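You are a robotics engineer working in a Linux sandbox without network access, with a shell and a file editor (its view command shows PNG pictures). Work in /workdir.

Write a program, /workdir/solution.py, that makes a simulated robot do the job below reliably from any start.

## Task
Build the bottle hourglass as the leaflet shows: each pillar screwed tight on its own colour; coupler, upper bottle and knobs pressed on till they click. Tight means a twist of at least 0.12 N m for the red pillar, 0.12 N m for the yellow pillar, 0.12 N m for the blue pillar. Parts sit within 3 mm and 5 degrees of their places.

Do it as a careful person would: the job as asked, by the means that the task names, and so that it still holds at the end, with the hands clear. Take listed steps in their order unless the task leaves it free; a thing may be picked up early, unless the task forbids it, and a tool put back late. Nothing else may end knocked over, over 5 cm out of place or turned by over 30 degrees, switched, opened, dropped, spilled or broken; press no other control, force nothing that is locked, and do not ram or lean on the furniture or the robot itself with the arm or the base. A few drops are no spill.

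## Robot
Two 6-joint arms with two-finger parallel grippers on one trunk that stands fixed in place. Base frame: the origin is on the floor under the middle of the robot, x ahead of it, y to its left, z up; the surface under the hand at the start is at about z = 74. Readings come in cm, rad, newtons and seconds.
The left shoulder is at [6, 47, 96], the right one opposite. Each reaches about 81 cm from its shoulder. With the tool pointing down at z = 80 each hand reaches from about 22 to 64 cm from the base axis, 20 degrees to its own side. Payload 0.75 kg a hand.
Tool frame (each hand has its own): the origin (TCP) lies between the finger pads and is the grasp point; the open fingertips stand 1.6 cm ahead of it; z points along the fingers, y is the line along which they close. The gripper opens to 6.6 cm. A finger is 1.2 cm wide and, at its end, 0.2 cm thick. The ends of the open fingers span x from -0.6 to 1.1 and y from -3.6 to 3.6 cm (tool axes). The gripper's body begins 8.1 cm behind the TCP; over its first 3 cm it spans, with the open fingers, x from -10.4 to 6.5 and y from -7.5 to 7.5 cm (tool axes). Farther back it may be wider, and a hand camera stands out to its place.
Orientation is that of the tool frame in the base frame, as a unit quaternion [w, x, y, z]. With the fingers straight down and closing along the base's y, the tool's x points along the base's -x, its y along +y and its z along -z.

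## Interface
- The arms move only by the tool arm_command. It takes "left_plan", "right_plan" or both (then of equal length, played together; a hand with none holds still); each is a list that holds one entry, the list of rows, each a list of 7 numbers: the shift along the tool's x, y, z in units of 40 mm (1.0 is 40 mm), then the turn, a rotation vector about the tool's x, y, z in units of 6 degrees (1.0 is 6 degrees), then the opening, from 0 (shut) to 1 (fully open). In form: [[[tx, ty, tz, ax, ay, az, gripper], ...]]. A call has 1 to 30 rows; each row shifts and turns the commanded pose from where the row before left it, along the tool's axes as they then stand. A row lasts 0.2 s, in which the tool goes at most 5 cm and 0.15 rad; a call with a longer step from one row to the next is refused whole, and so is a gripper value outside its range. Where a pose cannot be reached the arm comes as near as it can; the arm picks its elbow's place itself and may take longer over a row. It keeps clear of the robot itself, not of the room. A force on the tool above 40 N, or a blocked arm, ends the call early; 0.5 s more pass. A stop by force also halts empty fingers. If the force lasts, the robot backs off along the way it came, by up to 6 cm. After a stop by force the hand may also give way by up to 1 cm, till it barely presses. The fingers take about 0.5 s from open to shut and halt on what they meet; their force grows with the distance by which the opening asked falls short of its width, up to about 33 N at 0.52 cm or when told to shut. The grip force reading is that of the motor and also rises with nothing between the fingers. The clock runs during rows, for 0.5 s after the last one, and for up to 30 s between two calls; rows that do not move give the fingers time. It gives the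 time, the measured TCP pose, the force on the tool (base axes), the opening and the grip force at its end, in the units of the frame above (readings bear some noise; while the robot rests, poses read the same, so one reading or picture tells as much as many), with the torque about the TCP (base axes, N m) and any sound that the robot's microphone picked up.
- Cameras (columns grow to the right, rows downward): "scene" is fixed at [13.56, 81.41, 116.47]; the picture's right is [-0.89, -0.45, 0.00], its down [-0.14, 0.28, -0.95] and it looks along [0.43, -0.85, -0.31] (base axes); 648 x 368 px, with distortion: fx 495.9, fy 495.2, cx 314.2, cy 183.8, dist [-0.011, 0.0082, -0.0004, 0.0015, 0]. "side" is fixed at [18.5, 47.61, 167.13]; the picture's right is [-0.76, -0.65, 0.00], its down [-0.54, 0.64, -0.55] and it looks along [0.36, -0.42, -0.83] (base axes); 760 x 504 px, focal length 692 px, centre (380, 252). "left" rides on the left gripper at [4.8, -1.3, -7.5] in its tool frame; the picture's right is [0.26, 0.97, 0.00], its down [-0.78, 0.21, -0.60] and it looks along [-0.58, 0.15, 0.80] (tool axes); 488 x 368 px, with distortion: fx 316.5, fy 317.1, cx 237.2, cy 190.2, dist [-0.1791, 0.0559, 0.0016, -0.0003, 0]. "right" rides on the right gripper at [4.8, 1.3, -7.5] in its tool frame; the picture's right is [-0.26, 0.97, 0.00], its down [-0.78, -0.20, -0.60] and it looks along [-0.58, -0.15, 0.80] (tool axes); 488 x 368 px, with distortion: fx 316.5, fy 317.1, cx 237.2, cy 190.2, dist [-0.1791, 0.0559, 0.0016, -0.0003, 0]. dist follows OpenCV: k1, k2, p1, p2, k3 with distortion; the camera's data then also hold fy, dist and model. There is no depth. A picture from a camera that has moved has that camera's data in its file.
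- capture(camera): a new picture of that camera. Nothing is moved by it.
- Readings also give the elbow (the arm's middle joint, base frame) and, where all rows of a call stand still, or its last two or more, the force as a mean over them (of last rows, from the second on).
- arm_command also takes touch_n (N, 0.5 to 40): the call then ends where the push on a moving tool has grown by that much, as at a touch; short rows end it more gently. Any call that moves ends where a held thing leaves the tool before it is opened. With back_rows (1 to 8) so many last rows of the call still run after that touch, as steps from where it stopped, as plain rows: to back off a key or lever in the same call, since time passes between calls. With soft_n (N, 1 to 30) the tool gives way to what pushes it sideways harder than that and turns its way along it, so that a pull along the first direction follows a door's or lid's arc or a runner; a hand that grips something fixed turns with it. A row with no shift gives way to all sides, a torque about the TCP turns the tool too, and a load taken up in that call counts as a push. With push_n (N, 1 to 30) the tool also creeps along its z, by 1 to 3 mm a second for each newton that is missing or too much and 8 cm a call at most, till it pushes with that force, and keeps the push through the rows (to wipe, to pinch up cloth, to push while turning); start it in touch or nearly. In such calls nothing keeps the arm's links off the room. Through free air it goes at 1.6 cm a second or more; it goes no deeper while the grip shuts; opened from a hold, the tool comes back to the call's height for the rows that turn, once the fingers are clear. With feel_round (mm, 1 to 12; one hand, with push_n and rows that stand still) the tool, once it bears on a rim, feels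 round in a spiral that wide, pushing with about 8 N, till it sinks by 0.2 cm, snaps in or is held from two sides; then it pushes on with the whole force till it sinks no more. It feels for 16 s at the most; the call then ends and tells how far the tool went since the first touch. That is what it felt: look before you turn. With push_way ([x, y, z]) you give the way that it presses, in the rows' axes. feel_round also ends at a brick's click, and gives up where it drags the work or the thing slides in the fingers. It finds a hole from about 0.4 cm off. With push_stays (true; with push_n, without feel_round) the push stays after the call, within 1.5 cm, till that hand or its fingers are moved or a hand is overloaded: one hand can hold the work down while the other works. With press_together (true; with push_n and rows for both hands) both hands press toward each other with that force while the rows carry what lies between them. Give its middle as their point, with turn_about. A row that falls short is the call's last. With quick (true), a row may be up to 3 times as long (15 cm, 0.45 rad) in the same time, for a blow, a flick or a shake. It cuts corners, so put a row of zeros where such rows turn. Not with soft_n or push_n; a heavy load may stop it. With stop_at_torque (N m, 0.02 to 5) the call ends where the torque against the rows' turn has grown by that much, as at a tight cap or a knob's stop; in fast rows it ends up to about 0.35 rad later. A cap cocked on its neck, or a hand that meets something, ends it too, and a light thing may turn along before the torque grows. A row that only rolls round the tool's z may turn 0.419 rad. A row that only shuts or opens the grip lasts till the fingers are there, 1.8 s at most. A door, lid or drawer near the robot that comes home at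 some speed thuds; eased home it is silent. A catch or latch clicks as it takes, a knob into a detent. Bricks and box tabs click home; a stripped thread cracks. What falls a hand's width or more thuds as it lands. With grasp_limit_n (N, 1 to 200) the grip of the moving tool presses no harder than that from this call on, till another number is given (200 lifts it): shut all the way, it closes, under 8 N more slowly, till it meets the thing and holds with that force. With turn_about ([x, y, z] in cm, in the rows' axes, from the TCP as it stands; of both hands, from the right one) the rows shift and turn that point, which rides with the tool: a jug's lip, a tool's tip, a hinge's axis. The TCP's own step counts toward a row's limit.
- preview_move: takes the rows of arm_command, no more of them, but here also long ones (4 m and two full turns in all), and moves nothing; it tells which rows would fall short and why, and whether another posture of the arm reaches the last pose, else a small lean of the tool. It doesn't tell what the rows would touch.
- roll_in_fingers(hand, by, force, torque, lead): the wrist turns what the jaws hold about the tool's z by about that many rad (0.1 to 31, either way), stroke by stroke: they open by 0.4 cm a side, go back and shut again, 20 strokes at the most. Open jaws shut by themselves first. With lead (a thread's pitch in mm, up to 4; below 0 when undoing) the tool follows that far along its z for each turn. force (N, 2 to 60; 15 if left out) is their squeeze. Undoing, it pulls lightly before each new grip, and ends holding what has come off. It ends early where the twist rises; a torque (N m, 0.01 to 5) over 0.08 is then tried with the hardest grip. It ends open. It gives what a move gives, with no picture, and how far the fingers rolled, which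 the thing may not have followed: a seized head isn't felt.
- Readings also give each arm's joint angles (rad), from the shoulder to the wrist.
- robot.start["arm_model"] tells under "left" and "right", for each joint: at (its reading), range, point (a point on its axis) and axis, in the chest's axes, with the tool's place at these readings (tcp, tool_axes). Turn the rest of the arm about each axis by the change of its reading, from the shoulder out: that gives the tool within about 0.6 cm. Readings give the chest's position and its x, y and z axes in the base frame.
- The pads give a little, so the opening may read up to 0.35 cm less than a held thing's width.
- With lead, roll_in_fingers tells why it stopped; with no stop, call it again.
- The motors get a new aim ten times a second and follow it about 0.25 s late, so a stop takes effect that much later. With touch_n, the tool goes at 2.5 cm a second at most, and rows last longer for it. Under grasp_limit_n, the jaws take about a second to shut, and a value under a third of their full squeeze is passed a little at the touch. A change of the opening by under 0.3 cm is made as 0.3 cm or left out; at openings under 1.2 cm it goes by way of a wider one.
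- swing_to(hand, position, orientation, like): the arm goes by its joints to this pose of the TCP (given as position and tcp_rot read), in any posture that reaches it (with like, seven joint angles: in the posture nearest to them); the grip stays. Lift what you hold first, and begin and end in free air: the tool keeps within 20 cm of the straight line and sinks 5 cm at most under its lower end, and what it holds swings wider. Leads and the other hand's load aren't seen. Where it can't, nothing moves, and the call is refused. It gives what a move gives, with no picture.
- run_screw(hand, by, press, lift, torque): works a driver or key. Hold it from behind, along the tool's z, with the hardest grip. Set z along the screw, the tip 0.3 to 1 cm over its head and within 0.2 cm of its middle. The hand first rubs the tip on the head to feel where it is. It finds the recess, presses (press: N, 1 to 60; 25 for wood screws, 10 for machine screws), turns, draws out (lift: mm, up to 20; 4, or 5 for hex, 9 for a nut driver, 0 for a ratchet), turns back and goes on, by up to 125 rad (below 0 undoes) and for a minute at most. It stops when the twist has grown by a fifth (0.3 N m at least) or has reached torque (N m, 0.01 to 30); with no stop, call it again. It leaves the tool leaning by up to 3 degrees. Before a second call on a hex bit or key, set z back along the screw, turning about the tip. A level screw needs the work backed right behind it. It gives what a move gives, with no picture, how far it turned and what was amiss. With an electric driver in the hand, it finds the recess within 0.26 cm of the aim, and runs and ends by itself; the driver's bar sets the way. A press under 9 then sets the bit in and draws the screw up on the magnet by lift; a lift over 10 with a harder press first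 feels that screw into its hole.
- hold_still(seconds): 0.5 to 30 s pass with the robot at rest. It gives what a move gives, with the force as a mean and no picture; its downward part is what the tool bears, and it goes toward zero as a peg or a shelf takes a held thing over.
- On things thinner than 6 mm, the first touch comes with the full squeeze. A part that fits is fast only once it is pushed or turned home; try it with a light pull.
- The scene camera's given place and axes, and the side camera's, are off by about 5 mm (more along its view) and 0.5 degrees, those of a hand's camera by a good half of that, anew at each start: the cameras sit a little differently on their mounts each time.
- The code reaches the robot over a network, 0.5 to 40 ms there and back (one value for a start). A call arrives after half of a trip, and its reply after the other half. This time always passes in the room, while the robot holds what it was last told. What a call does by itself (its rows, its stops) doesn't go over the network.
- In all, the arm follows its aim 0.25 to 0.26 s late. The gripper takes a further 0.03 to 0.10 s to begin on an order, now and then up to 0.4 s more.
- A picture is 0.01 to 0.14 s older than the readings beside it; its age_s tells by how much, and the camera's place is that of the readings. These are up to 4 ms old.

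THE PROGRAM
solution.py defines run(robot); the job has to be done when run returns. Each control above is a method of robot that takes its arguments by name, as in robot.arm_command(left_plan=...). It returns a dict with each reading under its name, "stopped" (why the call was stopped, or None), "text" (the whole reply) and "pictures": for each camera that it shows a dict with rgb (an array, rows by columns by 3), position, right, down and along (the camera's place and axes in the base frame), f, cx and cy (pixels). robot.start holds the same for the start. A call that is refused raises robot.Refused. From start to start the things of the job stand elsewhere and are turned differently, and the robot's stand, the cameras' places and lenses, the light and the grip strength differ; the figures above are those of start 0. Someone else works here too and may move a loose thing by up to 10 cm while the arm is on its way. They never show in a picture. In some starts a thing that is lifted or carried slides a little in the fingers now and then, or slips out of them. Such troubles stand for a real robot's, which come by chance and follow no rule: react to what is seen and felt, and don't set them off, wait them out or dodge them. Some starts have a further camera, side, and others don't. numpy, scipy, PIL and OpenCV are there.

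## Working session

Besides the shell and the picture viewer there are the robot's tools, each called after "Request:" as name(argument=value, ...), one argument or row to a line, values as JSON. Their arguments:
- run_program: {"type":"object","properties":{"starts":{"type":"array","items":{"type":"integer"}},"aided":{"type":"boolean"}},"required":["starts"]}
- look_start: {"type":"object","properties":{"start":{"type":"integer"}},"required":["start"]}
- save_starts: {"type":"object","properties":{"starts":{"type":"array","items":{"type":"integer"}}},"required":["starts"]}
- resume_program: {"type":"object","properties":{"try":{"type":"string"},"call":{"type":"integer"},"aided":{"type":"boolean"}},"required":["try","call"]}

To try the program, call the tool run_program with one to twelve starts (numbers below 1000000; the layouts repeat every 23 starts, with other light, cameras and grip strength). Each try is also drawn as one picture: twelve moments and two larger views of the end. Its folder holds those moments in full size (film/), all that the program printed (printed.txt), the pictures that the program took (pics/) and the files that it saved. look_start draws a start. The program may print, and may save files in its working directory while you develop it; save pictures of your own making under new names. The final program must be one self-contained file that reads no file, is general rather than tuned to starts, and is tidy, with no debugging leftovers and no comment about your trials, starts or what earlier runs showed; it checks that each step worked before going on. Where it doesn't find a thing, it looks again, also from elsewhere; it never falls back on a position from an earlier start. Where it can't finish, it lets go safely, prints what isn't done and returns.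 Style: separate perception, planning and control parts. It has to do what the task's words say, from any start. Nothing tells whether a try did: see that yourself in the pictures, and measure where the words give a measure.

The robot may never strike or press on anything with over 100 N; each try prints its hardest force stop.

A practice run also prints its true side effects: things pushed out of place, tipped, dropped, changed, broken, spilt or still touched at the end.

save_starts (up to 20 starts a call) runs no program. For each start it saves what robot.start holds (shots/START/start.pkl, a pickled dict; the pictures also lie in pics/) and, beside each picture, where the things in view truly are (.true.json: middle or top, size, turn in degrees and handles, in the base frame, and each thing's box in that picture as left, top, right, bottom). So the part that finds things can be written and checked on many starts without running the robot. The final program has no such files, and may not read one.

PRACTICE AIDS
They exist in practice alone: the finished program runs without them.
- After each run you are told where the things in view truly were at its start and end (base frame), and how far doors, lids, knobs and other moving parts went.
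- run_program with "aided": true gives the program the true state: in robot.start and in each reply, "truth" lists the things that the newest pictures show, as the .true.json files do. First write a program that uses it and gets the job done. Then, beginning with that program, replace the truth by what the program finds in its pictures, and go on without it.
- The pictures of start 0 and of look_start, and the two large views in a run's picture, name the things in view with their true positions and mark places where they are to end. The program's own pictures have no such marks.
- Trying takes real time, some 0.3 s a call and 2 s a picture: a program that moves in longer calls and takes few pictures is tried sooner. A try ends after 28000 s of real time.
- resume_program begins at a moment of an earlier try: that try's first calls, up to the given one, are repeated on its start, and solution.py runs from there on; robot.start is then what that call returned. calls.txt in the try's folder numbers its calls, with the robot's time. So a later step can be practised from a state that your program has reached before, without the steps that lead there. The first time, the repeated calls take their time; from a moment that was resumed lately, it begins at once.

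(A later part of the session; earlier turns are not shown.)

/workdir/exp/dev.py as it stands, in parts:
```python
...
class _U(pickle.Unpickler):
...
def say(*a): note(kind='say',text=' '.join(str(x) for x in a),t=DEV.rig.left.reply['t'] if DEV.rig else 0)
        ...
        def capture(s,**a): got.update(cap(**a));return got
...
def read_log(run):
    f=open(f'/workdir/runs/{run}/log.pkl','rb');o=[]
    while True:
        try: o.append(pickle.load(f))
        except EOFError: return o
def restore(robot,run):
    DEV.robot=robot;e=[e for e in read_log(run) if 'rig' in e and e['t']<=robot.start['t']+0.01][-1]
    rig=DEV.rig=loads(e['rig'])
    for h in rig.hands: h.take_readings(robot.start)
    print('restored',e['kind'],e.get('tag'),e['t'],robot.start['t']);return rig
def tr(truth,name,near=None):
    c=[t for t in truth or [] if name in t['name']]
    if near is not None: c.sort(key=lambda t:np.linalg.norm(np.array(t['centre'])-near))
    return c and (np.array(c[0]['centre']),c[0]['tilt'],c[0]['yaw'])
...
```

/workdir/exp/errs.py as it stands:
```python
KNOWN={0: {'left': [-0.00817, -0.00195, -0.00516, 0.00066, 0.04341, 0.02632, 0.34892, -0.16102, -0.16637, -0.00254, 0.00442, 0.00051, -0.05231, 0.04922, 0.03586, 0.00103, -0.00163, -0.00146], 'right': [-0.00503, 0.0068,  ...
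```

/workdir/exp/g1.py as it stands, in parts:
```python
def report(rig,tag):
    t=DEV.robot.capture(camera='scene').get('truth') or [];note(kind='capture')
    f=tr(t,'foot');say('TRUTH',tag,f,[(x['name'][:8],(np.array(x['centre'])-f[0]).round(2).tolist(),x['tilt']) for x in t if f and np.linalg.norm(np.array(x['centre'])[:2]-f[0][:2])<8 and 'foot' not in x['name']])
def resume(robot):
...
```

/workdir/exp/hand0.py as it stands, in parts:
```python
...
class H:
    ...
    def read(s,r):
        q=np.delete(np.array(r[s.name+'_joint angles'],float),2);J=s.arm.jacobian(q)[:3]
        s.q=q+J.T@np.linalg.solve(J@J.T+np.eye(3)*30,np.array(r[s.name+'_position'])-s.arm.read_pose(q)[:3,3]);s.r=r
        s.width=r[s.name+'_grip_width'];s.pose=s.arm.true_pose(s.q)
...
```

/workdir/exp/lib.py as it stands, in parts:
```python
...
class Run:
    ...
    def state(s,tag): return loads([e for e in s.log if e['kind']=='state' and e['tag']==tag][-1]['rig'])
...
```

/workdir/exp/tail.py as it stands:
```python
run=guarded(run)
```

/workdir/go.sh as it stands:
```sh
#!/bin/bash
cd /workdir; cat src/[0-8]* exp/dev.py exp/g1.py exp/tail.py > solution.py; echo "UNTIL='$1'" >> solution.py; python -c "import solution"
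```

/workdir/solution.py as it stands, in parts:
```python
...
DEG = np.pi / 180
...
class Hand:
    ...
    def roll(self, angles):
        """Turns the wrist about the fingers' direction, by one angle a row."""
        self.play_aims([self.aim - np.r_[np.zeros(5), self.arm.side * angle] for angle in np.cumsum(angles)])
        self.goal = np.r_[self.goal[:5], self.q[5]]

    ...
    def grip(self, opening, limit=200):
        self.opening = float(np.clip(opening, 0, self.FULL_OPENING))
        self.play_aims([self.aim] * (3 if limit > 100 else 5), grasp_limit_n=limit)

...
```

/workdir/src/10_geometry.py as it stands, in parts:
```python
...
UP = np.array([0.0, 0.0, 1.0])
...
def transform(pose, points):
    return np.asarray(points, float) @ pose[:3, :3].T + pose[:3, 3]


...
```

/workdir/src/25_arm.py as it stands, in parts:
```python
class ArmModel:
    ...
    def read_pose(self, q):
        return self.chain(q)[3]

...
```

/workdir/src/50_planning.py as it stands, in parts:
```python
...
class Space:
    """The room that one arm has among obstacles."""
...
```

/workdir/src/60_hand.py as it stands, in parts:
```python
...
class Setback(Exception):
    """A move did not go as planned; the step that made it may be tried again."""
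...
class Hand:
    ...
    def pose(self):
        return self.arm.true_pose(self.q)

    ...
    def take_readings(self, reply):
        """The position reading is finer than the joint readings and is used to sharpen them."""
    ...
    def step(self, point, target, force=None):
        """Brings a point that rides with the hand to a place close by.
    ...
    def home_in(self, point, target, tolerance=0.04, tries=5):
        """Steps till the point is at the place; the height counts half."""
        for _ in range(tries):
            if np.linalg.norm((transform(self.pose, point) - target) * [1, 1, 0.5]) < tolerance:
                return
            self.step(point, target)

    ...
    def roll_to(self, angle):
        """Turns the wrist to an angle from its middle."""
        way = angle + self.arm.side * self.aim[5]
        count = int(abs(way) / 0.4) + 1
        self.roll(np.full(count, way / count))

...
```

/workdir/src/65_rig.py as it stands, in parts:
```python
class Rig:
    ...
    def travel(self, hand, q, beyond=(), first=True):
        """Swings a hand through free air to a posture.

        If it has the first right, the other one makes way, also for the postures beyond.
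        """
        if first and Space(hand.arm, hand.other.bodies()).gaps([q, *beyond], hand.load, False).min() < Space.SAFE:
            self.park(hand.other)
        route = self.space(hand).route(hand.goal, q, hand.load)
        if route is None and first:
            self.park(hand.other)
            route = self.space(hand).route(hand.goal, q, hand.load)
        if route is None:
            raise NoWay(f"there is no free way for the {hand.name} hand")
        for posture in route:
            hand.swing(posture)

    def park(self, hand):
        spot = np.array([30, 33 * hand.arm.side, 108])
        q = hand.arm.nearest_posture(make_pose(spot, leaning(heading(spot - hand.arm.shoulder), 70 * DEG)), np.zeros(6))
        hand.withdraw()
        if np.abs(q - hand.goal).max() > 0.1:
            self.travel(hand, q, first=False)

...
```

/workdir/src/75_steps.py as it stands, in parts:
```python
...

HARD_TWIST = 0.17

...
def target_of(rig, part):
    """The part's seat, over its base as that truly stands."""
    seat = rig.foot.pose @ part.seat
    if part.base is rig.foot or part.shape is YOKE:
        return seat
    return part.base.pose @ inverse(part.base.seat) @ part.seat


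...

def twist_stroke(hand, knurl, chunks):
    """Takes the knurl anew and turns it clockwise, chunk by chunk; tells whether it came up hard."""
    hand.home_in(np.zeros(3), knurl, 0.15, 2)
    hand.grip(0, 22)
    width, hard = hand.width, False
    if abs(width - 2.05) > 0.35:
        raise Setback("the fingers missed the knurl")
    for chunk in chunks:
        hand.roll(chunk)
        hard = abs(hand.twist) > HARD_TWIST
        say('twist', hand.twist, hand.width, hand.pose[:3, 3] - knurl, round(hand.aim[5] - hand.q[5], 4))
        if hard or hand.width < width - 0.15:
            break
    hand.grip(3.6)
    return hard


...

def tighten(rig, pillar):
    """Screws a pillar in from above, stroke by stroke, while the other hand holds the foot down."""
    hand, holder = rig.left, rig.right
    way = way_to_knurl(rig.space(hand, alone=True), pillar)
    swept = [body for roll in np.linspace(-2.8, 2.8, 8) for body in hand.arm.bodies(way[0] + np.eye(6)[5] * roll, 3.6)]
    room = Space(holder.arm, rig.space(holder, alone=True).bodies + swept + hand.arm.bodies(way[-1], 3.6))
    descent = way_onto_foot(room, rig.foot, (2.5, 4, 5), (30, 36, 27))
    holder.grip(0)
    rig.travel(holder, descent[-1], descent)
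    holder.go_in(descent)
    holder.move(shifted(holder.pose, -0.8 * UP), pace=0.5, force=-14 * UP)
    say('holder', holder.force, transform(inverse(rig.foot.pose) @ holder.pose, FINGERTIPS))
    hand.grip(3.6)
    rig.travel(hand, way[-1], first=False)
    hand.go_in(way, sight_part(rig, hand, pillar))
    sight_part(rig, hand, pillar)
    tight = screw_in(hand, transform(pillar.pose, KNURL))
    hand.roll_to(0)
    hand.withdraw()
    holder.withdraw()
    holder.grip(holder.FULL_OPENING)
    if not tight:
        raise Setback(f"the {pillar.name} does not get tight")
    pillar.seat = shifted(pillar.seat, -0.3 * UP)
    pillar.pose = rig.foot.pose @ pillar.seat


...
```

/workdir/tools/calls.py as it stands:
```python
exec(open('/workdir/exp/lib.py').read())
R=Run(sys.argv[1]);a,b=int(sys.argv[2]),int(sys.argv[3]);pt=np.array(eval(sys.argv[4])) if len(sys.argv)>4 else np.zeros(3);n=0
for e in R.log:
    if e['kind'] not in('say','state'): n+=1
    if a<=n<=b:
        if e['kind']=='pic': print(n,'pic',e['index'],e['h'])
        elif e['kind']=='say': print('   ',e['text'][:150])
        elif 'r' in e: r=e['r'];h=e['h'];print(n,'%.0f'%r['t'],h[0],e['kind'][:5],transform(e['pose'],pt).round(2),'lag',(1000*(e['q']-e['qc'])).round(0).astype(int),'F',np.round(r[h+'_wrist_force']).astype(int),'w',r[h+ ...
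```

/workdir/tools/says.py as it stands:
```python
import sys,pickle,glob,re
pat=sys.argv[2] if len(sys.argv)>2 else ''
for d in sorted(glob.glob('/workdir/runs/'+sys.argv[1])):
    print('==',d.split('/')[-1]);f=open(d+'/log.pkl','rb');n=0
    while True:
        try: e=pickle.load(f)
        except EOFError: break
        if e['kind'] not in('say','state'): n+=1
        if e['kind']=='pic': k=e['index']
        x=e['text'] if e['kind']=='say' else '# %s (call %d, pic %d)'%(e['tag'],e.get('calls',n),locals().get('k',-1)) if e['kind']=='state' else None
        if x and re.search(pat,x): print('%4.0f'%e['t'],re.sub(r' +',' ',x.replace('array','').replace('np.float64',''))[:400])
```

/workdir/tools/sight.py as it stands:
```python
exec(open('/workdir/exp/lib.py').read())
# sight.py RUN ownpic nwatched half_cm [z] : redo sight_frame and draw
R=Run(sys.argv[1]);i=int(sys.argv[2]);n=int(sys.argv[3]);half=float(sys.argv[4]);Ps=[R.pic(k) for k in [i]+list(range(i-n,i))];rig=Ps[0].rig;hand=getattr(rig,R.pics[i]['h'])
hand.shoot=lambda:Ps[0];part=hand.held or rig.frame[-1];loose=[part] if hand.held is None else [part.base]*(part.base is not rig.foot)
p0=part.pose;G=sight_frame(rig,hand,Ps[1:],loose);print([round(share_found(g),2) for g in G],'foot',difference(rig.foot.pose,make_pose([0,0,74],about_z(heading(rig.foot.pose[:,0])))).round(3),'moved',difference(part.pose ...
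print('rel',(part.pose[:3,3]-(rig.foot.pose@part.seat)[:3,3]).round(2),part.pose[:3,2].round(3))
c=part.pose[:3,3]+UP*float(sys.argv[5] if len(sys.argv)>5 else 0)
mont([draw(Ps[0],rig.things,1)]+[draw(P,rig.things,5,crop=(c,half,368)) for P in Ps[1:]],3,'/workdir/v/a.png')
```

```bash
cd /workdir; python tools/calls.py 035_start0 166 193 | cut -c1-150 | grep -v twist;  python - <<'E'
exec(open('/workdir/exp/lib.py').read())
R=Run('035_start0')
E=[e for e in R.log if 'r' in e][-3:]
for e in E: print(e['h'],e['q'],e['goal'],e['r']['left_position'],e['r']['right_position'],e['r']['left_elbow'],e['r']['right_elbow'])
for i in range(len(R.pics)): print(i,[(t['name'][:3],t['yaw']) for t in R.pics[i]['truth'] if 'red' in t['name'] or 'foot' in t['name'] or 'yellow' in t['name']],end=';')
E
```

```text
166 405 l rows [36.86  9.07 93.04] lag [-6 21 13 -3  4 15] F [-3  2  0] w 2.09 
167 407 l rows [36.68  8.95 93.06] lag [-2 20 13 -3  5  2] F [-3  4 -1] w 3.56 
168 407 l rows [36.71  8.81 93.09] lag [ -1  21  12  -1   0 -16] F [ 1 -2  1] w 3.56 
169 409 l rows [34.46 11.6  93.38] lag [-4 30  2  1  5 -2] F [ 6 -8  0] w 3.56 
170 411 r rows [29.18  0.57 83.11] lag [  0  31  -2  26   1 -20] F [ 4  4 -5] w 0.0 
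171 413 r rows [29.03  0.53 83.2 ] lag [  2  27   3  22   1 -20] F [ 2  6 -5] w 6.59 
    TRUTH yellow pillar (array([32.5,  4.9, 75.1]), 0, -172.0) [('red pill', [0.8, -5.5, 11.7], 0), ('yellow p', [4.4, 3.5, 11.7], 0)]
173 414 l swing [ 30.04  17.04 105.12] lag [0 0 0 0 0 0] F [ 6 -6  2] w 3.56 
174 415 l swing [53.47 31.26 99.17] lag [0 0 0 0 0 0] F [-8  4 -2] w 3.56 
175 pic 14 left
176 417 l swing [56.01 40.77 99.19] lag [0 0 0 0 0 0] F [-10   0  -2] w 3.56 
177 pic 15 left
178 418 l rows [56.03 40.75 99.21] lag [ 2 11 13 -3  5  1] F [-10   0  -2] w 3.56 
179 421 l swing [54.78 35.31 86.47] lag [0 0 0 0 0 0] F [3 0 1] w 3.56 
180 422 l swing [61.77 34.07 86.99] lag [0 0 0 0 0 0] F [-6  2  2] w 3.56 
181 pic 16 left
182 424 l rows [64.65 33.24 85.65] lag [-6  8 17 -7 -1 -3] F [-7  1  3] w 3.56 
183 pic 17 left
184 425 l rows [64.48 33.2  85.5 ] lag [-4  8  3 -6  6  2] F [2 0 2] w 3.56 
185 427 l rows [64.48 33.24 85.48] lag [-4  8  3  1  8  2] F [1 1 2] w 1.22 
186 429 l rows [62.41 33.75 89.45] lag [  2  34   3 -12   7   7] F [ 7 -2 -5] w 1.22 
187 430 l swing [45.97 37.89 94.47] lag [0 0 0 0 0 0] F [ 6 -1 -3] w 1.22 
188 432 l swing [26.35  9.31 88.7 ] lag [0 0 0 0 0 0] F [-1  5  3] w 1.22 
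189 pic 18 left
190 433 l swing [26.35  9.36 88.42] lag [0 0 0 0 0 0] F [ 1  1 -8] w 1.22 
191 435 l rows [27.29  7.5  87.47] lag [  0   5  14 -11   8   1] F [-2  4  4] w 1.22 
    SETBACK the right arm refused a move: it found no way there; nothing moved
192 435 r swing [28.92  0.48 83.35] lag [0 0 0 0 0 0] F [ 1  3 -2] w 6.59 
    EXC m(self.play.aim_for(q, self.way)) /     ~~~~~~~~~~~~~~^^^^^^^^^^^^^^^^^^^^^^^^^^^^^^^^ /   File "solution.py", line 1521, in swing_aim /     s
    cpu 10.762129428
left [ 1.13  0.18  2.48  0.12 -0.64 -0.08] [ 1.05  0.2   2.49 -0.15 -0.72  0.04] [25.8, 8.72, 89.05] [28.18, 0.56, 82.81] [10.91, 36.71, 124.42] [13.09, -28.82, 119.49]
left [ 1.13  0.26  2.41  0.13 -0.65 -0.08] [ 1.13  0.18  2.48  0.14 -0.64 -0.09] [26.72, 6.85, 88.1] [28.18, 0.56, 82.82] [11.82, 34.79, 123.41] [13.09, -28.82, 119.49]
right [ 1.2   0.5   2.02  0.54 -0.32 -0.41] [ 1.19  0.51  2.02  0.52 -0.32 -0.38] [26.72, 6.85, 88.1] [28.18, 0.56, 82.82] [11.82, 34.79, 123.41] [13.09, -28.82, 119.49]
0 [('hou', -175.0), ('red', -132.0), ('yel', -90.0)];1 [('hou', -175.0), ('red', -132.0), ('yel', -90.0)];2 [('hou', -174.0), ('red', -122.0), ('yel', -90.0)];3 [('hou', -174.0), ('red', -122.0), ('yel', -90.0)];4 [('hou', -174.0), ('red', -122.0), ('yel', -90.0)];5 [('hou', -174.0), ('red', -122.0), ('yel', -90.0)];6 [('hou', -174.0), ('red', -122.0), ('yel', -106.0)];7 [('hou', -174.0), ('red', -122.0), ('yel', -105.0)];8 [('hou', -174.0), ('red', -122.0), ('yel', -105.0)];9 [('hou', -174.0), ('red', -122.0), ('yel', -105.0)];10 [('hou', -171.0), ('red', -119.0), ('yel', -104.0)];11 [('hou', -171.0), ('red', -119.0), ('yel', -104.0)];12 [('hou', -171.0), ('red', -119.0), ('yel', -104.0)];13 [('hou', -171.0), ('red', -119.0), ('yel', -104.0)];14 [('hou', -172.0), ('red', -120.0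), ('yel', -103.0)];15 [('hou', -172.0), ('red', -120.0), ('yel', -103.0)];16 [('hou', -172.0), ('red', -120.0), ('yel', -103.0)];17 [('hou', -172.0), ('red', -120.0), ('yel', -103.0)];18 [('hou', -172.0), ('red', -120.0), ('yel', -103.0)];
```

View /workdir/runs/035_start0/film.png

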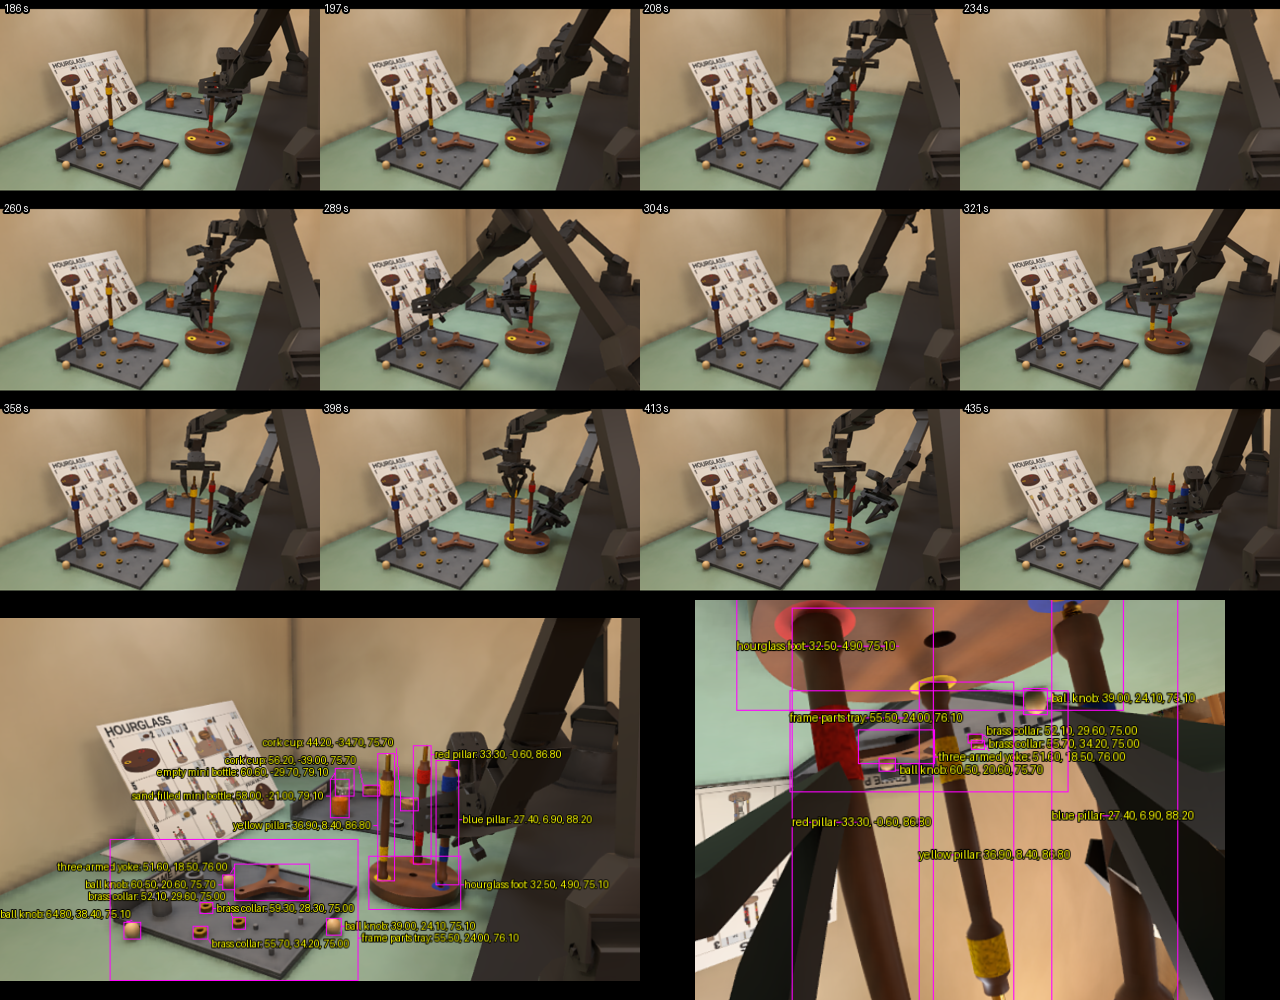

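```bash
cd /workdir; grep -n "25[5-9]\.\|26[01]\." runs/035_start0/calls.txt | tr '\n' ';'; cat >> exp/dev.py <<'E'
def restore_at(robot,run):
    rig=restore(robot,run)
    for e in read_log(run):
        if 'r' in e and e['r']['t']<=robot.start['t']+0.05: h=getattr(rig,e['h']);h.aim,h.goal=e['qc'],e['goal']
    return rig
E
cat > exp/t1.py <<'E'
def run(robot):
    rig=restore_at(robot,'035_start0');h=rig.left;h.opening=0;rig.right.opening=0
    def row(tag,a):
        h.roll([a]);t=robot.capture(camera='scene')['truth'];f,p=tr(t,'foot'),tr(t,'red')
        print(tag,'th %.0f'%(-h.q[5]/DEG),'rel',p[2]-f[2],'tw',h.twist,'lag %.0f'%(1000*(h.q[5]-h.aim[5])),'w',h.width,file=o)
    o=open('out.txt','w')
    for k in range(14): row('in',0.06)
    for lim in (22,200):
        h.grip(3.6);h.roll([-0.3,-0.3]);h.grip(0,lim)
        for k in range(7): row('re%d'%lim,0.06)
    h.grip(3.6);h.roll([0.1]);h.grip(0,200)
    for k in range(16): row('out',-0.04)
    for k in range(14): row('in',0.06)
    o.close()
E
cat > go2.sh <<'E'
#!/bin/bash
cd /workdir; cat src/[0-8]* exp/dev.py $1 exp/tail.py > solution.py; python -c "import solution"
E
chmod +x go2.sh; ./go2.sh exp/t1.py
```

```text
221:221 256.8 s arm_command;222:222 257.9 s arm_command;223:223 259.0 s arm_command;224:224 260.1 s arm_command;225:225 261.4 s arm_command;
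```

Request:
resume_program(
  try="035_start0",
  call=223,
  aided=true,
)

```text
start 0: the program ran to its end; ended at 312 s after 125 calls; force stops 0; side effects: hourglass foot is still touched; hourglass red is still touched; picture: runs/036_start0/film.png
truly, at the start (base frame, cm): hourglass foot middle [48.5, -2.0, 75.1], turned -175.0 degrees; brass collar middle [55.7, 34.2, 75.0], turned -33.0 degrees; brass collar middle [52.1, 29.6, 75.0], turned 156.0 degrees; brass collar middle [59.3, 28.3, 75.0], turned 40.0 degrees; three-armed yoke middle [51.6, 18.5, 76.0], turned 90.0 degrees; cork cup middle [56.2, -39.0, 75.7], turned 158.0 degrees; cork cup middle [44.2, -34.7, 75.7], turned -88.0 degrees; sand-filled mini bottle middle [58.0, -21.0, 79.1], turned -74.0 degrees; red pillar middle [65.0, 24.0, 86.0], turned -90.0 degrees; ball knob middle [60.5, 20.6, 75.7], turned -84.0 degrees; yellow pillar middle [65.0, 16.0, 86.0], turned -90.0 degrees; ball knob middle [39.0, 24.1, 75.1], turned 58.0 degrees; blue pillar middle [65.0, 32.0, 86.0], turned -90.0 degrees; ball knob middle [64.8, 38.4, 75.1], turned -118.0 degrees; neck coupler middle [64.7, -35.6, 76.1], turned -172.0 degrees; empty mini bottle middle [60.6, -29.7, 79.1], turned -83.0 degrees
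truly, at the end (base frame, cm): hourglass foot middle [32.3, 4.6, 75.1], turned -174.0 degrees; brass collar middle [55.7, 34.2, 75.0], turned -33.0 degrees; brass collar middle [52.1, 29.6, 75.0], turned 156.0 degrees; brass collar middle [59.3, 28.3, 75.0], turned 40.0 degrees; three-armed yoke middle [51.6, 18.5, 76.0], turned 90.0 degrees; cork cup middle [56.2, -39.0, 75.7], turned 158.0 degrees; cork cup middle [44.2, -34.7, 75.7], turned -88.0 degrees; sand-filled mini bottle middle [58.0, -21.0, 79.1], turned -74.0 degrees; red pillar middle [32.9, -0.9, 86.8], turned -131.0 degrees; ball knob middle [60.5, 20.6, 75.7], turned -84.0 degrees; yellow pillar middle [65.0, 16.0, 86.0], turned -90.0 degrees; ball knob middle [39.0, 24.1, 75.1], turned 58.0 degrees; blue pillar middle [65.0, 32.0, 86.0], turned -90.0 degrees; ball knob middle [64.8, 38.4, 75.1], turned -118.0 degrees; empty mini bottle middle [60.6, -29.7, 79.1], turned -83.0 degrees; frame parts tray middle [55.5, 24.0, 76.1], turned -90.0 degrees
restored pic None 202.6 259.0
```

```bash
cd /workdir; cat runs/036_start0/out.txt | awk '{printf "%s %s:%s %s/%s w%s | ", $1,$3,$5,$7,$9,$11; if (NR%4==0) print ""}'
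```

```text
in -77:82.0 0.11/7 w2.05 | in -73:79.0 0.12/9 w2.05 | in -70:76.0 0.1/6 w2.05 | in -66:73.0 0.12/5 w2.05 | 
in -63:69.0 0.1/4 w2.05 | in -59:66.0 0.17/6 w2.05 | in -56:64.0 0.18/9 w2.05 | in -52:61.0 0.18/4 w2.02 | 
in -49:59.0 0.22/10 w2.02 | in -46:56.0 0.23/9 w2.02 | in -43:54.0 0.27/13 w2.05 | in -39:51.0 0.29/10 w2.05 | 
in -36:49.0 0.36/15 w2.05 | in -32:46.0 0.31/12 w2.05 | re22 -63:46.0 0.29/9 w2.05 | re22 -60:43.0 0.36/10 w2.05 | 
re22 -56:42.0 0.3/11 w2.05 | re22 -53:42.0 0.26/11 w2.09 | re22 -49:42.0 0.22/7 w2.09 | re22 -46:42.0 0.17/7 w2.09 | 
re22 -42:42.0 0.2/8 w2.05 | re200 -73:42.0 0.21/9 w2.05 | re200 -70:42.0 0.18/10 w2.02 | re200 -66:42.0 0.15/3 w2.02 | 
re200 -63:42.0 0.35/9 w2.02 | re200 -60:42.0 0.43/12 w2.02 | re200 -57:42.0 0.45/18 w2.02 | re200 -53:42.0 0.35/11 w2.05 | 
out -48:42.0 -0.31/-19 w2.05 | out -50:42.0 -0.23/-14 w2.05 | out -53:42.0 -0.19/-12 w2.05 | out -55:42.0 -0.2/-12 w2.05 | 
out -57:42.0 -0.23/-14 w2.02 | out -60:42.0 -0.15/-12 w2.02 | out -62:42.0 -0.18/-13 w2.02 | out -64:43.0 -0.33/-17 w2.02 | 
out -66:44.0 -0.37/-20 w2.02 | out -69:47.0 -0.34/-16 w2.02 | out -71:49.0 -0.29/-13 w2.02 | out -73:51.0 -0.27/-18 w2.02 | 
out -75:53.0 -0.32/-18 w2.02 | out -78:56.0 -0.23/-14 w2.02 | out -80:58.0 -0.16/-12 w2.02 | out -83:61.0 -0.19/-7 w2.02 | 
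in -80:58.0 0.18/8 w2.02 | in -77:55.0 0.23/7 w2.02 | in -73:52.0 0.3/6 w2.02 | in -70:50.0 0.29/8 w2.02 | 
in -67:47.0 0.33/14 w2.02 | in -63:44.0 0.31/9 w2.02 | in -60:43.0 0.39/12 w2.02 | in -57:43.0 0.46/18 w2.02 | 
in -53:43.0 0.34/10 w2.05 | in -49:43.0 0.32/10 w2.05 | in -46:43.0 0.29/9 w2.05 | in -42:43.0 0.19/8 w2.05 | 
in -39:43.0 0.12/5 w2.02 | in -35:43.0 0.22/6 w2.02 | 
```

```bash
cd /workdir; python - <<'E'
p='src/75_steps.py';s=open(p).read()
a=s.index('def twist_stroke');b=s.index('def tighten')
s=s[:a]+'''def twist_stroke(hand, knurl, chunks, limit):
    """Takes the knurl anew and turns it clockwise, chunk by chunk, up to a twist; gives the greatest twist felt.

    The chunks are short, since a knurl that slips for long rolls out of the pads.
    """
    hand.home_in(np.zeros(3), knurl, 0.15, 2)
    hand.grip(0, 22)
    width, peak = hand.width, 0.0
    if abs(width - 2.05) > 0.35:
        raise Setback("the fingers missed the knurl")
    for chunk in chunks:
        hand.roll(chunk)
        peak = max(peak, hand.twist)
        say('twist', hand.twist, hand.width, hand.pose[:3, 3] - knurl, round(hand.aim[5] - hand.q[5], 4))
        if peak > limit or hand.width < width - 0.15:
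            break
    hand.grip(3.6)
    return peak


def screw_in(hand, knurl):
    """Turns a pillar till it comes up hard, then slowly on till it is tight; tells whether it is."""
    for _ in range(7):
        hand.roll_to(-2.8)
        if twist_stroke(hand, knurl, [(0.4, 0.2, 0.1)] * 8, SEATED_TWIST) > SEATED_TWIST:
            hand.roll_to(-0.4)
            if twist_stroke(hand, knurl, [(0.08, 0.07)] * 5, TIGHT_TWIST + 0.05) > TIGHT_TWIST:
                return True
    return False


'''+s[b:]
s=s.replace('HARD_TWIST = 0.17','# Readings of the wrist, N m; up to 0.1 of them is its own friction.\nSEATED_TWIST, TIGHT_TWIST = 0.17, 0.23')
s=s.replace('''    holder.grip(holder.FULL_OPENING)
    if not tight''','''    holder.grip(holder.FULL_OPENING)
    rig.park(holder)
    if not tight''')
open(p,'w').write(s)
p='src/65_rig.py';s=open(p).read()
s=s.replace(".min() < Space.SAFE:\n            self.park",".min() < Space.FAR:\n            self.park")
open(p,'w').write(s)
p='exp/g1.py';s=open(p).read()
s=s.replace("x['tilt']) for x in t","x['tilt'])+(x['yaw']-f[2],)*('pillar' in x['name']) for x in t")
open(p,'w').write(s)
E
grep -n "^34[3-5] " runs/035_start0/calls.txt; ./go.sh 'mounted coupler'
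```

```text
343:343 412.6 s arm_command
344:344 412.6 s capture
345:345 413.7 s swing_to
```

Request:
resume_program(
  try="035_start0",
  call=344,
  aided=true,
)

```text
start 0: the program ran to its end; ended at 496 s after 66 calls; force stops 0; side effects: hourglass blue is still touched; picture: runs/037_start0/film.png
truly, at the start (base frame, cm): hourglass foot middle [48.5, -2.0, 75.1], turned -175.0 degrees; brass collar middle [55.7, 34.2, 75.0], turned -33.0 degrees; brass collar middle [52.1, 29.6, 75.0], turned 156.0 degrees; brass collar middle [59.3, 28.3, 75.0], turned 40.0 degrees; three-armed yoke middle [51.6, 18.5, 76.0], turned 90.0 degrees; cork cup middle [56.2, -39.0, 75.7], turned 158.0 degrees; cork cup middle [44.2, -34.7, 75.7], turned -88.0 degrees; sand-filled mini bottle middle [58.0, -21.0, 79.1], turned -74.0 degrees; red pillar middle [65.0, 24.0, 86.0], turned -90.0 degrees; ball knob middle [60.5, 20.6, 75.7], turned -84.0 degrees; yellow pillar middle [65.0, 16.0, 86.0], turned -90.0 degrees; ball knob middle [39.0, 24.1, 75.1], turned 58.0 degrees; blue pillar middle [65.0, 32.0, 86.0], turned -90.0 degrees; ball knob middle [64.8, 38.4, 75.1], turned -118.0 degrees; neck coupler middle [64.7, -35.6, 76.1], turned -172.0 degrees; empty mini bottle middle [60.6, -29.7, 79.1], turned -83.0 degrees
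truly, at the end (base frame, cm): hourglass foot middle [32.5, 5.0, 75.1], turned -173.0 degrees; brass collar middle [55.7, 34.2, 75.0], turned -33.0 degrees; brass collar middle [52.1, 29.6, 75.0], turned 156.0 degrees; brass collar middle [59.3, 28.3, 75.0], turned 40.0 degrees; three-armed yoke middle [51.6, 18.5, 76.0], turned 90.0 degrees; cork cup middle [56.2, -39.0, 75.7], turned 158.0 degrees; cork cup middle [44.2, -34.7, 75.7], turned -88.0 degrees; sand-filled mini bottle middle [58.0, -21.0, 79.1], turned -74.0 degrees; red pillar middle [33.3, -0.5, 86.8], turned -120.0 degrees; ball knob middle [60.5, 20.6, 75.7], turned -84.0 degrees; yellow pillar middle [37.0, 8.4, 86.8], turned -103.0 degrees; ball knob middle [39.0, 24.1, 75.1], turned 58.0 degrees; blue pillar middle [27.2, 7.2, 87.5], turned -131.0 degrees; ball knob middle [64.8, 38.4, 75.1], turned -118.0 degrees; empty mini bottle middle [60.6, -29.7, 79.1], turned -83.0 degrees; hourglass bottles tray middle [53.2, -27.4, 76.1], turned -88.0 degrees
resumed /workdir/runs/035_start0 tight yellow pillar 0.0121
                       ~~~~~^^^^^^^
  File "solution.py", line 2007, in mount
    enter(rig, hand, part)
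    ~~~~~^^^^^^^^^^^^^^^^^
  File "solution.py", line 1981, in enter
    raise Setback(f"the {part.name} does not go onto its seat")
<run_path>.Setback: the blue pillar does not go onto its seat
```

```bash
cd /workdir; python tools/says.py '037_start0' | cut -c1-400 | grep -v 'twist 0.\(0\|1[0-3]\|1 \)'
```

```text
== 037_start0
 429 # picked blue pillar (call 13, pic 3)
 451 enter [0. 0. 0.] [ 0.01 -0.36 -0.01]
 459 enter [0. 0. 0.] [ 0.12 -0.3 -0.03]
 466 enter [0.08 0. 0. ] [ 0.12 -0.32 -0.03]
 474 enter [0.02 0.08 0. ] [ 0.05 -0.29 -0.05]
 481 enter [-0.06 0.05 0. ] [-0.08 -0.44 -0.05]
 488 enter [-0.06 -0.05 0. ] [ 0.07 -0.36 -0.04]
 496 enter [ 0.02 -0.08 0. ] [-0.06 -0.24 -0.07]
 496 EXC Traceback (most recent call last): / File "solution.py", line 2185, in run / try: f(robot) / ~^^^^^^^ / File "solution.py", line 2224, in run / f();checkpoint(name) / ~^^ / File "solution.py", line 2221, in <lambda> / S+=[('picked '+p.name,lambda p=p:pick(rig,rig.hand_for(p),p)),('mounted '+p.name,lambda p=p:(mount(rig,p),report(rig,p.name)))] / ~~~~~^^^^^^^ / File "solution.py", line 200
 496 cpu 5.205819569
 496 # end (call 66, pic 7)
```

```bash
cd /workdir; python - <<'E'
exec(open('/workdir/exp/lib.py').read())
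R=Run('037_start0');rig=R.state('end');h=rig.left;print(h.hold[:3,3],rig.foot.pose[:3,3],target_of(rig,rig.parts[2])[:3,3]);open('/tmp/pt','w').write(str(h.hold[:3,3].tolist()))
E
python tools/calls.py 037_start0 14 44 "$(cat /tmp/pt)" | cut -c1-150; python tools/sight.py 037_start0 7 2 3
```

```text
[9.76 0.07 4.47] [32.55  5.57 73.98] [27.33  7.61 75.72]
14 431 l swing [45.91 37.72 83.8 ] lag [0 0 0 0 0 0] F [ 6 -3 -4] w 1.12 
15 432 l swing [26.34  9.45 77.96] lag [0 0 0 0 0 0] F [-2  5  3] w 1.08 
16 pic 4 left
17 434 l rows [27.47  7.59 76.41] lag [-3  4 13  0 10 -2] F [-2  5  3] w 1.08 
18 437 r swing [ 6.1  -1.72 96.35] lag [0 0 0 0 0 0] F [ 0  1 -4] w 6.59 
19 438 r swing [ 6.5   4.32 84.13] lag [0 0 0 0 0 0] F [ -1 -10  -1] w 6.59 
20 pic 5 right
21 442 r swing [29.2  -9.81 85.92] lag [0 0 0 0 0 0] F [ 4  5 -1] w 6.59 
22 443 r swing [27.04 -8.12 71.01] lag [0 0 0 0 0 0] F [-3 -4  2] w 6.59 
23 pic 6 right
24 pic 7 left
25 446 l rows [27.31  7.63 76.29] lag [-5 27 -1 -9  3  1] F [ 3 -5 -7] w 1.08 
26 446 l rows [27.3   7.65 76.29] lag [-4 28 -1 -8  2  0] F [ 3 -4 -6] w 1.08 
27 447 l rows [27.35  7.66 76.39] lag [-7 25 15 -9  2  0] F [ 0  2 -7] w 1.08 
28 448 l rows [27.32  7.65 76.38] lag [ -1   4   1 -10   8   8] F [ 0 -2  4] w 1.08 
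29 450 l rows [27.36  7.59 76.36] lag [-6 25 14 -9  1 -1] F [ 1  2 -6] w 1.08 
30 451 l rows [27.34  7.25 76.16] lag [ 4 -7 -7 -8  3  8] F [ 1 -1  8] w 1.08 
    enter [0. 0. 0.] [ 0.01 -0.36 -0.01]
31 453 l rows [27.35  7.63 76.4 ] lag [-6 24 14 -5  2  0] F [ 0  2 -7] w 1.08 
32 454 l rows [27.25  7.55 76.41] lag [  1   3  -1 -11  11   8] F [ 0 -1  4] w 1.08 
33 455 l rows [27.37  7.66 76.36] lag [ -2   3   0 -13  11   7] F [ 0 -2  3] w 1.08 
34 456 l rows [27.42  7.7  76.37] lag [ -8  23  15 -13   2   0] F [ 0  2 -6] w 1.08 
35 458 l rows [27.34  7.58 76.29] lag [ -8   6  -1 -12   9   8] F [1 0 3] w 1.08 
36 459 l rows [27.45  7.31 76.15] lag [-1 -5 -6 -7 -3  8] F [0 0 8] w 1.08 
    enter [0. 0. 0.] [ 0.12 -0.3  -0.03]
37 460 l rows [27.42  7.77 76.48] lag [-11  20  17 -13   3   3] F [ 0  0 -6] w 1.04 
38 462 l rows [27.32  7.45 76.32] lag [ -1   5  -3 -13  11   9] F [ 1 -1  3] w 1.04 
39 463 l rows [27.42  7.6  76.28] lag [ -2  28  13 -11   0   0] F [-1  1 -7] w 1.04 
40 464 l rows [27.43  7.47 76.46] lag [  0  27  -4 -10   8   4] F [ 2 -4 -4] w 1.04 
41 465 l rows [27.29  7.61 76.36] lag [  3   4  -1 -10  11   6] F [ 1 -2  4] w 1.04 
42 466 l rows [27.46  7.29 76.14] lag [  3  -6  -7 -10  -1   9] F [-1 -1  9] w 1.04 
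    enter [0.08 0.   0.  ] [ 0.12 -0.32 -0.03]
43 468 l rows [27.47  7.8  76.29] lag [ -8  28  13 -11  -1   0] F [ 0  1 -6] w 1.04 
44 469 l rows [27.5   7.72 76.37] lag [-11  28  11 -14   1   3] F [ 0  1 -7] w 1.04 
[np.float64(0.82), np.float64(0.75)] foot [32.55  5.57 -0.02 -0.   -0.    0.  ] moved [ 0.07  0.01 -0.18 -0.01 -0.01 -0.  ]
rel [ 0.12 -0.23  0.71] [-0.01  0.    1.  ]
```

View /workdir/v/a.png

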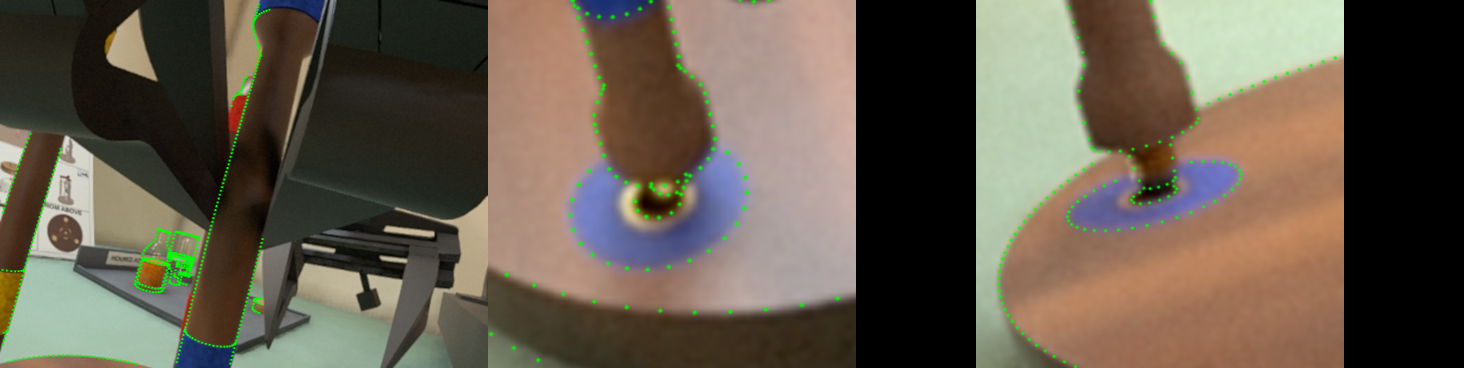

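```bash
cd /workdir; cat > exp/t2.py <<'E'
def run(robot):
    rig=restore_at(robot,'037_start0');hand=rig.left;part=rig.parts[2];o=open('out.txt','w')
    mouth, entry = hand.hold[:3, 3], target_of(rig, part)[:3, 3] + part.depth * UP
    def st(tag,t,**k):
        hand.step(mouth,t,**k);print(tag,(t-entry).round(2),(transform(hand.pose,mouth)-entry).round(2),(1000*(hand.q-hand.aim)).round(0),file=o)
    for rep in range(3):
        st('up',entry+1.0*UP)
        for z in (0.8,0.6,0.45,0.3,0.2,0.12): st('dn',entry+z*UP)
        print(file=o)
    st('up',entry+1.0*UP)
    for z in (0.7,0.4,0.2,0.1): st('dn',entry+z*UP+[0.2,-0.15,0])
    way=(hand.arm.read_pose(hand.aim)[:3,:3].T@-UP).tolist()
    r=robot.arm_command(left_plan=[[[0]*7]*3],push_n=6,feel_round=4,push_way=way);hand.take_readings(r);print(r['text'],file=o)
    print((transform(hand.pose,mouth)-entry).round(2),tr(robot.capture(camera='scene')['truth'],'blue'),file=o)
    r=robot.arm_command(left_plan=[[[0]*7]*3]);hand.take_readings(r);print((transform(hand.pose,mouth)-entry).round(2),r['left_wrist_force'],file=o)
    o.close()
E
./go2.sh exp/t2.py; grep -n "^3\(69\|70\) " runs/037_start0/calls.txt
```

```text
369:369 445.5 s arm_command
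370:370 446.2 s arm_command
```

Request:
resume_program(
  try="037_start0",
  call=375,
  aided=true,
)

```text
start 0: the program ran to its end; ended at 496 s after 29 calls; force stops 0; side effects: hourglass blue is still touched; picture: runs/038_start0/film.png
truly, at the start (base frame, cm): hourglass foot middle [48.5, -2.0, 75.1], turned -175.0 degrees; brass collar middle [55.7, 34.2, 75.0], turned -33.0 degrees; brass collar middle [52.1, 29.6, 75.0], turned 156.0 degrees; brass collar middle [59.3, 28.3, 75.0], turned 40.0 degrees; three-armed yoke middle [51.6, 18.5, 76.0], turned 90.0 degrees; cork cup middle [56.2, -39.0, 75.7], turned 158.0 degrees; cork cup middle [44.2, -34.7, 75.7], turned -88.0 degrees; sand-filled mini bottle middle [58.0, -21.0, 79.1], turned -74.0 degrees; red pillar middle [65.0, 24.0, 86.0], turned -90.0 degrees; ball knob middle [60.5, 20.6, 75.7], turned -84.0 degrees; yellow pillar middle [65.0, 16.0, 86.0], turned -90.0 degrees; ball knob middle [39.0, 24.1, 75.1], turned 58.0 degrees; blue pillar middle [65.0, 32.0, 86.0], turned -90.0 degrees; ball knob middle [64.8, 38.4, 75.1], turned -118.0 degrees; neck coupler middle [64.7, -35.6, 76.1], turned -172.0 degrees; empty mini bottle middle [60.6, -29.7, 79.1], turned -83.0 degrees
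truly, at the end (base frame, cm): hourglass foot middle [32.5, 5.0, 75.1], turned -173.0 degrees; brass collar middle [55.7, 34.2, 75.0], turned -33.0 degrees; brass collar middle [52.1, 29.6, 75.0], turned 156.0 degrees; brass collar middle [59.3, 28.3, 75.0], turned 40.0 degrees; three-armed yoke middle [51.6, 18.5, 76.0], turned 90.0 degrees; cork cup middle [56.2, -39.0, 75.7], turned 158.0 degrees; cork cup middle [44.2, -34.7, 75.7], turned -88.0 degrees; sand-filled mini bottle middle [58.0, -21.0, 79.1], turned -74.0 degrees; red pillar middle [33.3, -0.5, 86.8], turned -120.0 degrees; ball knob middle [60.5, 20.6, 75.7], turned -84.0 degrees; yellow pillar middle [37.0, 8.4, 86.8], turned -103.0 degrees; ball knob middle [39.0, 24.1, 75.1], turned 58.0 degrees; blue pillar middle [27.6, 6.7, 87.5], turned -134.0 degrees; ball knob middle [64.8, 38.4, 75.1], turned -118.0 degrees; empty mini bottle middle [60.6, -29.7, 79.1], turned -83.0 degrees; hourglass bottles tray middle [53.2, -27.4, 76.1], turned -88.0 degrees
restored pic None 443.3 453.1
```

```bash
cd /workdir; cat runs/038_start0/out.txt | cut -c1-700
```

```text
up [0. 0. 1.] [-0.    0.06  0.82] [-6. 29. 14. -6.  1. -1.]
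dn [0.  0.  0.8] [-0.05 -0.02  0.81] [  0.   7.  -0. -10.   7.   9.]
dn [0.  0.  0.6] [0.06 0.05 0.58] [ -2.   7.  14. -12.  -1.   3.]
dn [0.   0.   0.45] [0.14 0.05 0.5 ] [-11.   6.  14. -16.   1.  10.]
dn [0.  0.  0.3] [-0.01  0.02  0.25] [ -9.   7.  14. -12.   4.   8.]
dn [0.  0.  0.2] [-0.    0.01  0.25] [ -9.   5.  15. -13.   6.   9.]
dn [0.   0.   0.12] [ 0.09 -0.18  0.24] [ -8.   7.  12. -11.   3.   7.]

up [0. 0. 1.] [-0.07 -0.    0.93] [-6. 28. -2. -7.  1. -0.]
dn [0.  0.  0.8] [-0.19 -0.14  0.75] [ 3.  9. -4. -6.  8.  4.]
dn [0.  0.  0.6] [-0.16 -0.12  0.64] [ 6.  6. -5. -1. 12.  5.]
dn [0.   0.   0.45] [-0.09  0.06  0.44] [ 5.  6. -1. -4.  9.  4.]
dn [0.  0.  0.3] [0.03 0.11 0.23] [ 3.  7. 14. -6.  1. -1.]
dn [0.  0.  0.2] [0.13 0.1  0.19] [ -6.   6.  14. -11.   1.   5.]
dn [0.   0.   0.12] [0.17 0.04 0.19] [ -9.   5.  13. -14.   2.   7.]

up [0. 0. 1.] [-0.02  0.    0.98] [-5. 26. 15. -5. -1. -3.]
dn [0.  0.  0.8] [-0.11 -0.11  0.84] [ 3.  5. -1. -8.  8.  6.]
dn [0.  0.  0.6] [-0.01 -0.    0.58] [ 2.  6. -1. -8.  9.  6.]
dn [0.   0.   0.45] [0.   0.01 0.45] [ 1.  5. -1. -8.  8.  7.]
dn [0.  0.  0.3] [0.08 0.06 0.17] [-5.  9. 12. -8. -0.  6.]
dn [0.  0.  0.2] [0.07 0.04 0.18] [-6. 29. 13. -6.  1. -1.]
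dn [0.   0.   0.12] [-0.06 -0.04  0.25] [-4.  4. -1. -9. 11.  6.]

up [0. 0. 1.] [0.02 0.04 0.89] [-6. 28. 13. -7.  1. -1.]
dn [ 0.2  -0.15  0.7 ] [ 0.14 -0.3   0.81] [ 3.  5. 11. -7. 11.  2.]
dn [ 0.2  -0.15  0.4 ] [ 0.11 -0.15  0.4 ] [ 3.  4. -2. -8. 13.  9.]
dn [ 0.2  -0.15  0.2 ] [ 0.24 -0.07  0.24] [ 1.  2. 13. -8.  5.  3.]
dn [ 0.2  -0.15  0.1 ] [ 0.34 -0.21  0.24] [ -6.   2.  11. -10.   6.   9.]
t: 494.8
left_position: [27.03, 6.25, 87.43]
left_tcp_rot: [0.475, 0.469, 0.677, -0.31]
left_wrist_force: [-0.9, 0.5, 9.0]
left_mean force: [0.05, 0.32, 8.54]
left_wrist_torque: [0.14, -0.04, 0.06]
left_grip_width: 1.01
left_gripper_force: 32.8
left_joint angles: [1.033, 0.344, 0.0, 2.4, -0.194, -0.815, 0.052]
left_elbow: [14.11, 33.51, 122.21]
right_position: [26.4, -4.6, 81.34]
right_tcp_rot: [-0.249, 0.679, -0.605, -0.334]
right_wrist_force: [0.1, 0.5, 0.8]
right_mean force: [-0.27, -0.66, 1.22]
right_wrist_torque: [-0.03, 0.0, -0.05]
right_grip_width: 6.59
right_gripper_force: 0.1
right_joint angles: [0.867, 0.501, 0.0, 2.056, 1.621, 0.637, -2.239]
right_elbow: [18.7, -32.0, 119.42]
left joints allow a turn about the tool's z of: [2.094, -2.967]
the left tool went since the first touch: [-0.15, -0.03, -0.11]
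chest position: [0.02, 0.0, 96.0]
chest axes: [[1.0, 0.0, 0.0001], [0.0, 1.0, 0.0], [-0.0001, 0.0, 1.0]]
[ 0.53 -0.74  0.11] (array([27.7,  6.7, 87.5]), 0, -134.0)
[ 0.52 -0.75  0.12] [-1.6, 0.6, 8.4]
```

```bash
cd /workdir; ls exp runs | tr '\n' ' '; for r in 009 010 011; do ls runs/${r}_*/ | tr '\n' ' '; echo; done; grep -l "lattice\|quant" exp/* | head
```

```text
exp: a10.py a11.py a12.py a13.py a14.py a15.py a16.py a17.py a4.py a5.py a6.py a7.py a8.py a9.py b1.py b2.py b3.py b4.py b5.py b6.py b7.py base.py c1.py c2.py c3.py c4.py c5.py c6.py c7.py c8.py c9.py cal.pkl cal.py cal2.py cal3.py colours.pkl d1.py d2.py dev.py e1.py e10.py e11.py e12.py e13.py e14.py e15.py e2.py e3.py e4.py e5.py e6.py e7.py e8.py e9.py errs.py f1.py f2.py g1.py grid.py hand0.py lib.py t1.py t2.py tail.py  runs: 003_start0 004_start0 005_start0 005_start1 005_start23 006_start0 007_start0 008_start0 009_start0 010_start0 011_start0 012_start0 013_start0 014_start0 015_start0 016_start0 017_start0 018_start0 019_start0 020_start0 021_start0 022_start0 023_start0 024_start0 024_start8 025_start1 025_start11 025_start19 025_start2 025_start21 025_start26 025_start28 025_start37 025_start39 025_start40 026_start0 027_start8 028_start0 028_start16 029_start0 030_start0 031_start0 032_start0 033_start0 034_start0 035_start0 036_start0 037_start0 038_start0 calls.txt film film.png log.pkl pics printed.txt solution.py 
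calls.txt film film.png log.pkl pics printed.txt solution.py 
calls.txt film film.png log.pkl pics printed.txt solution.py 
```

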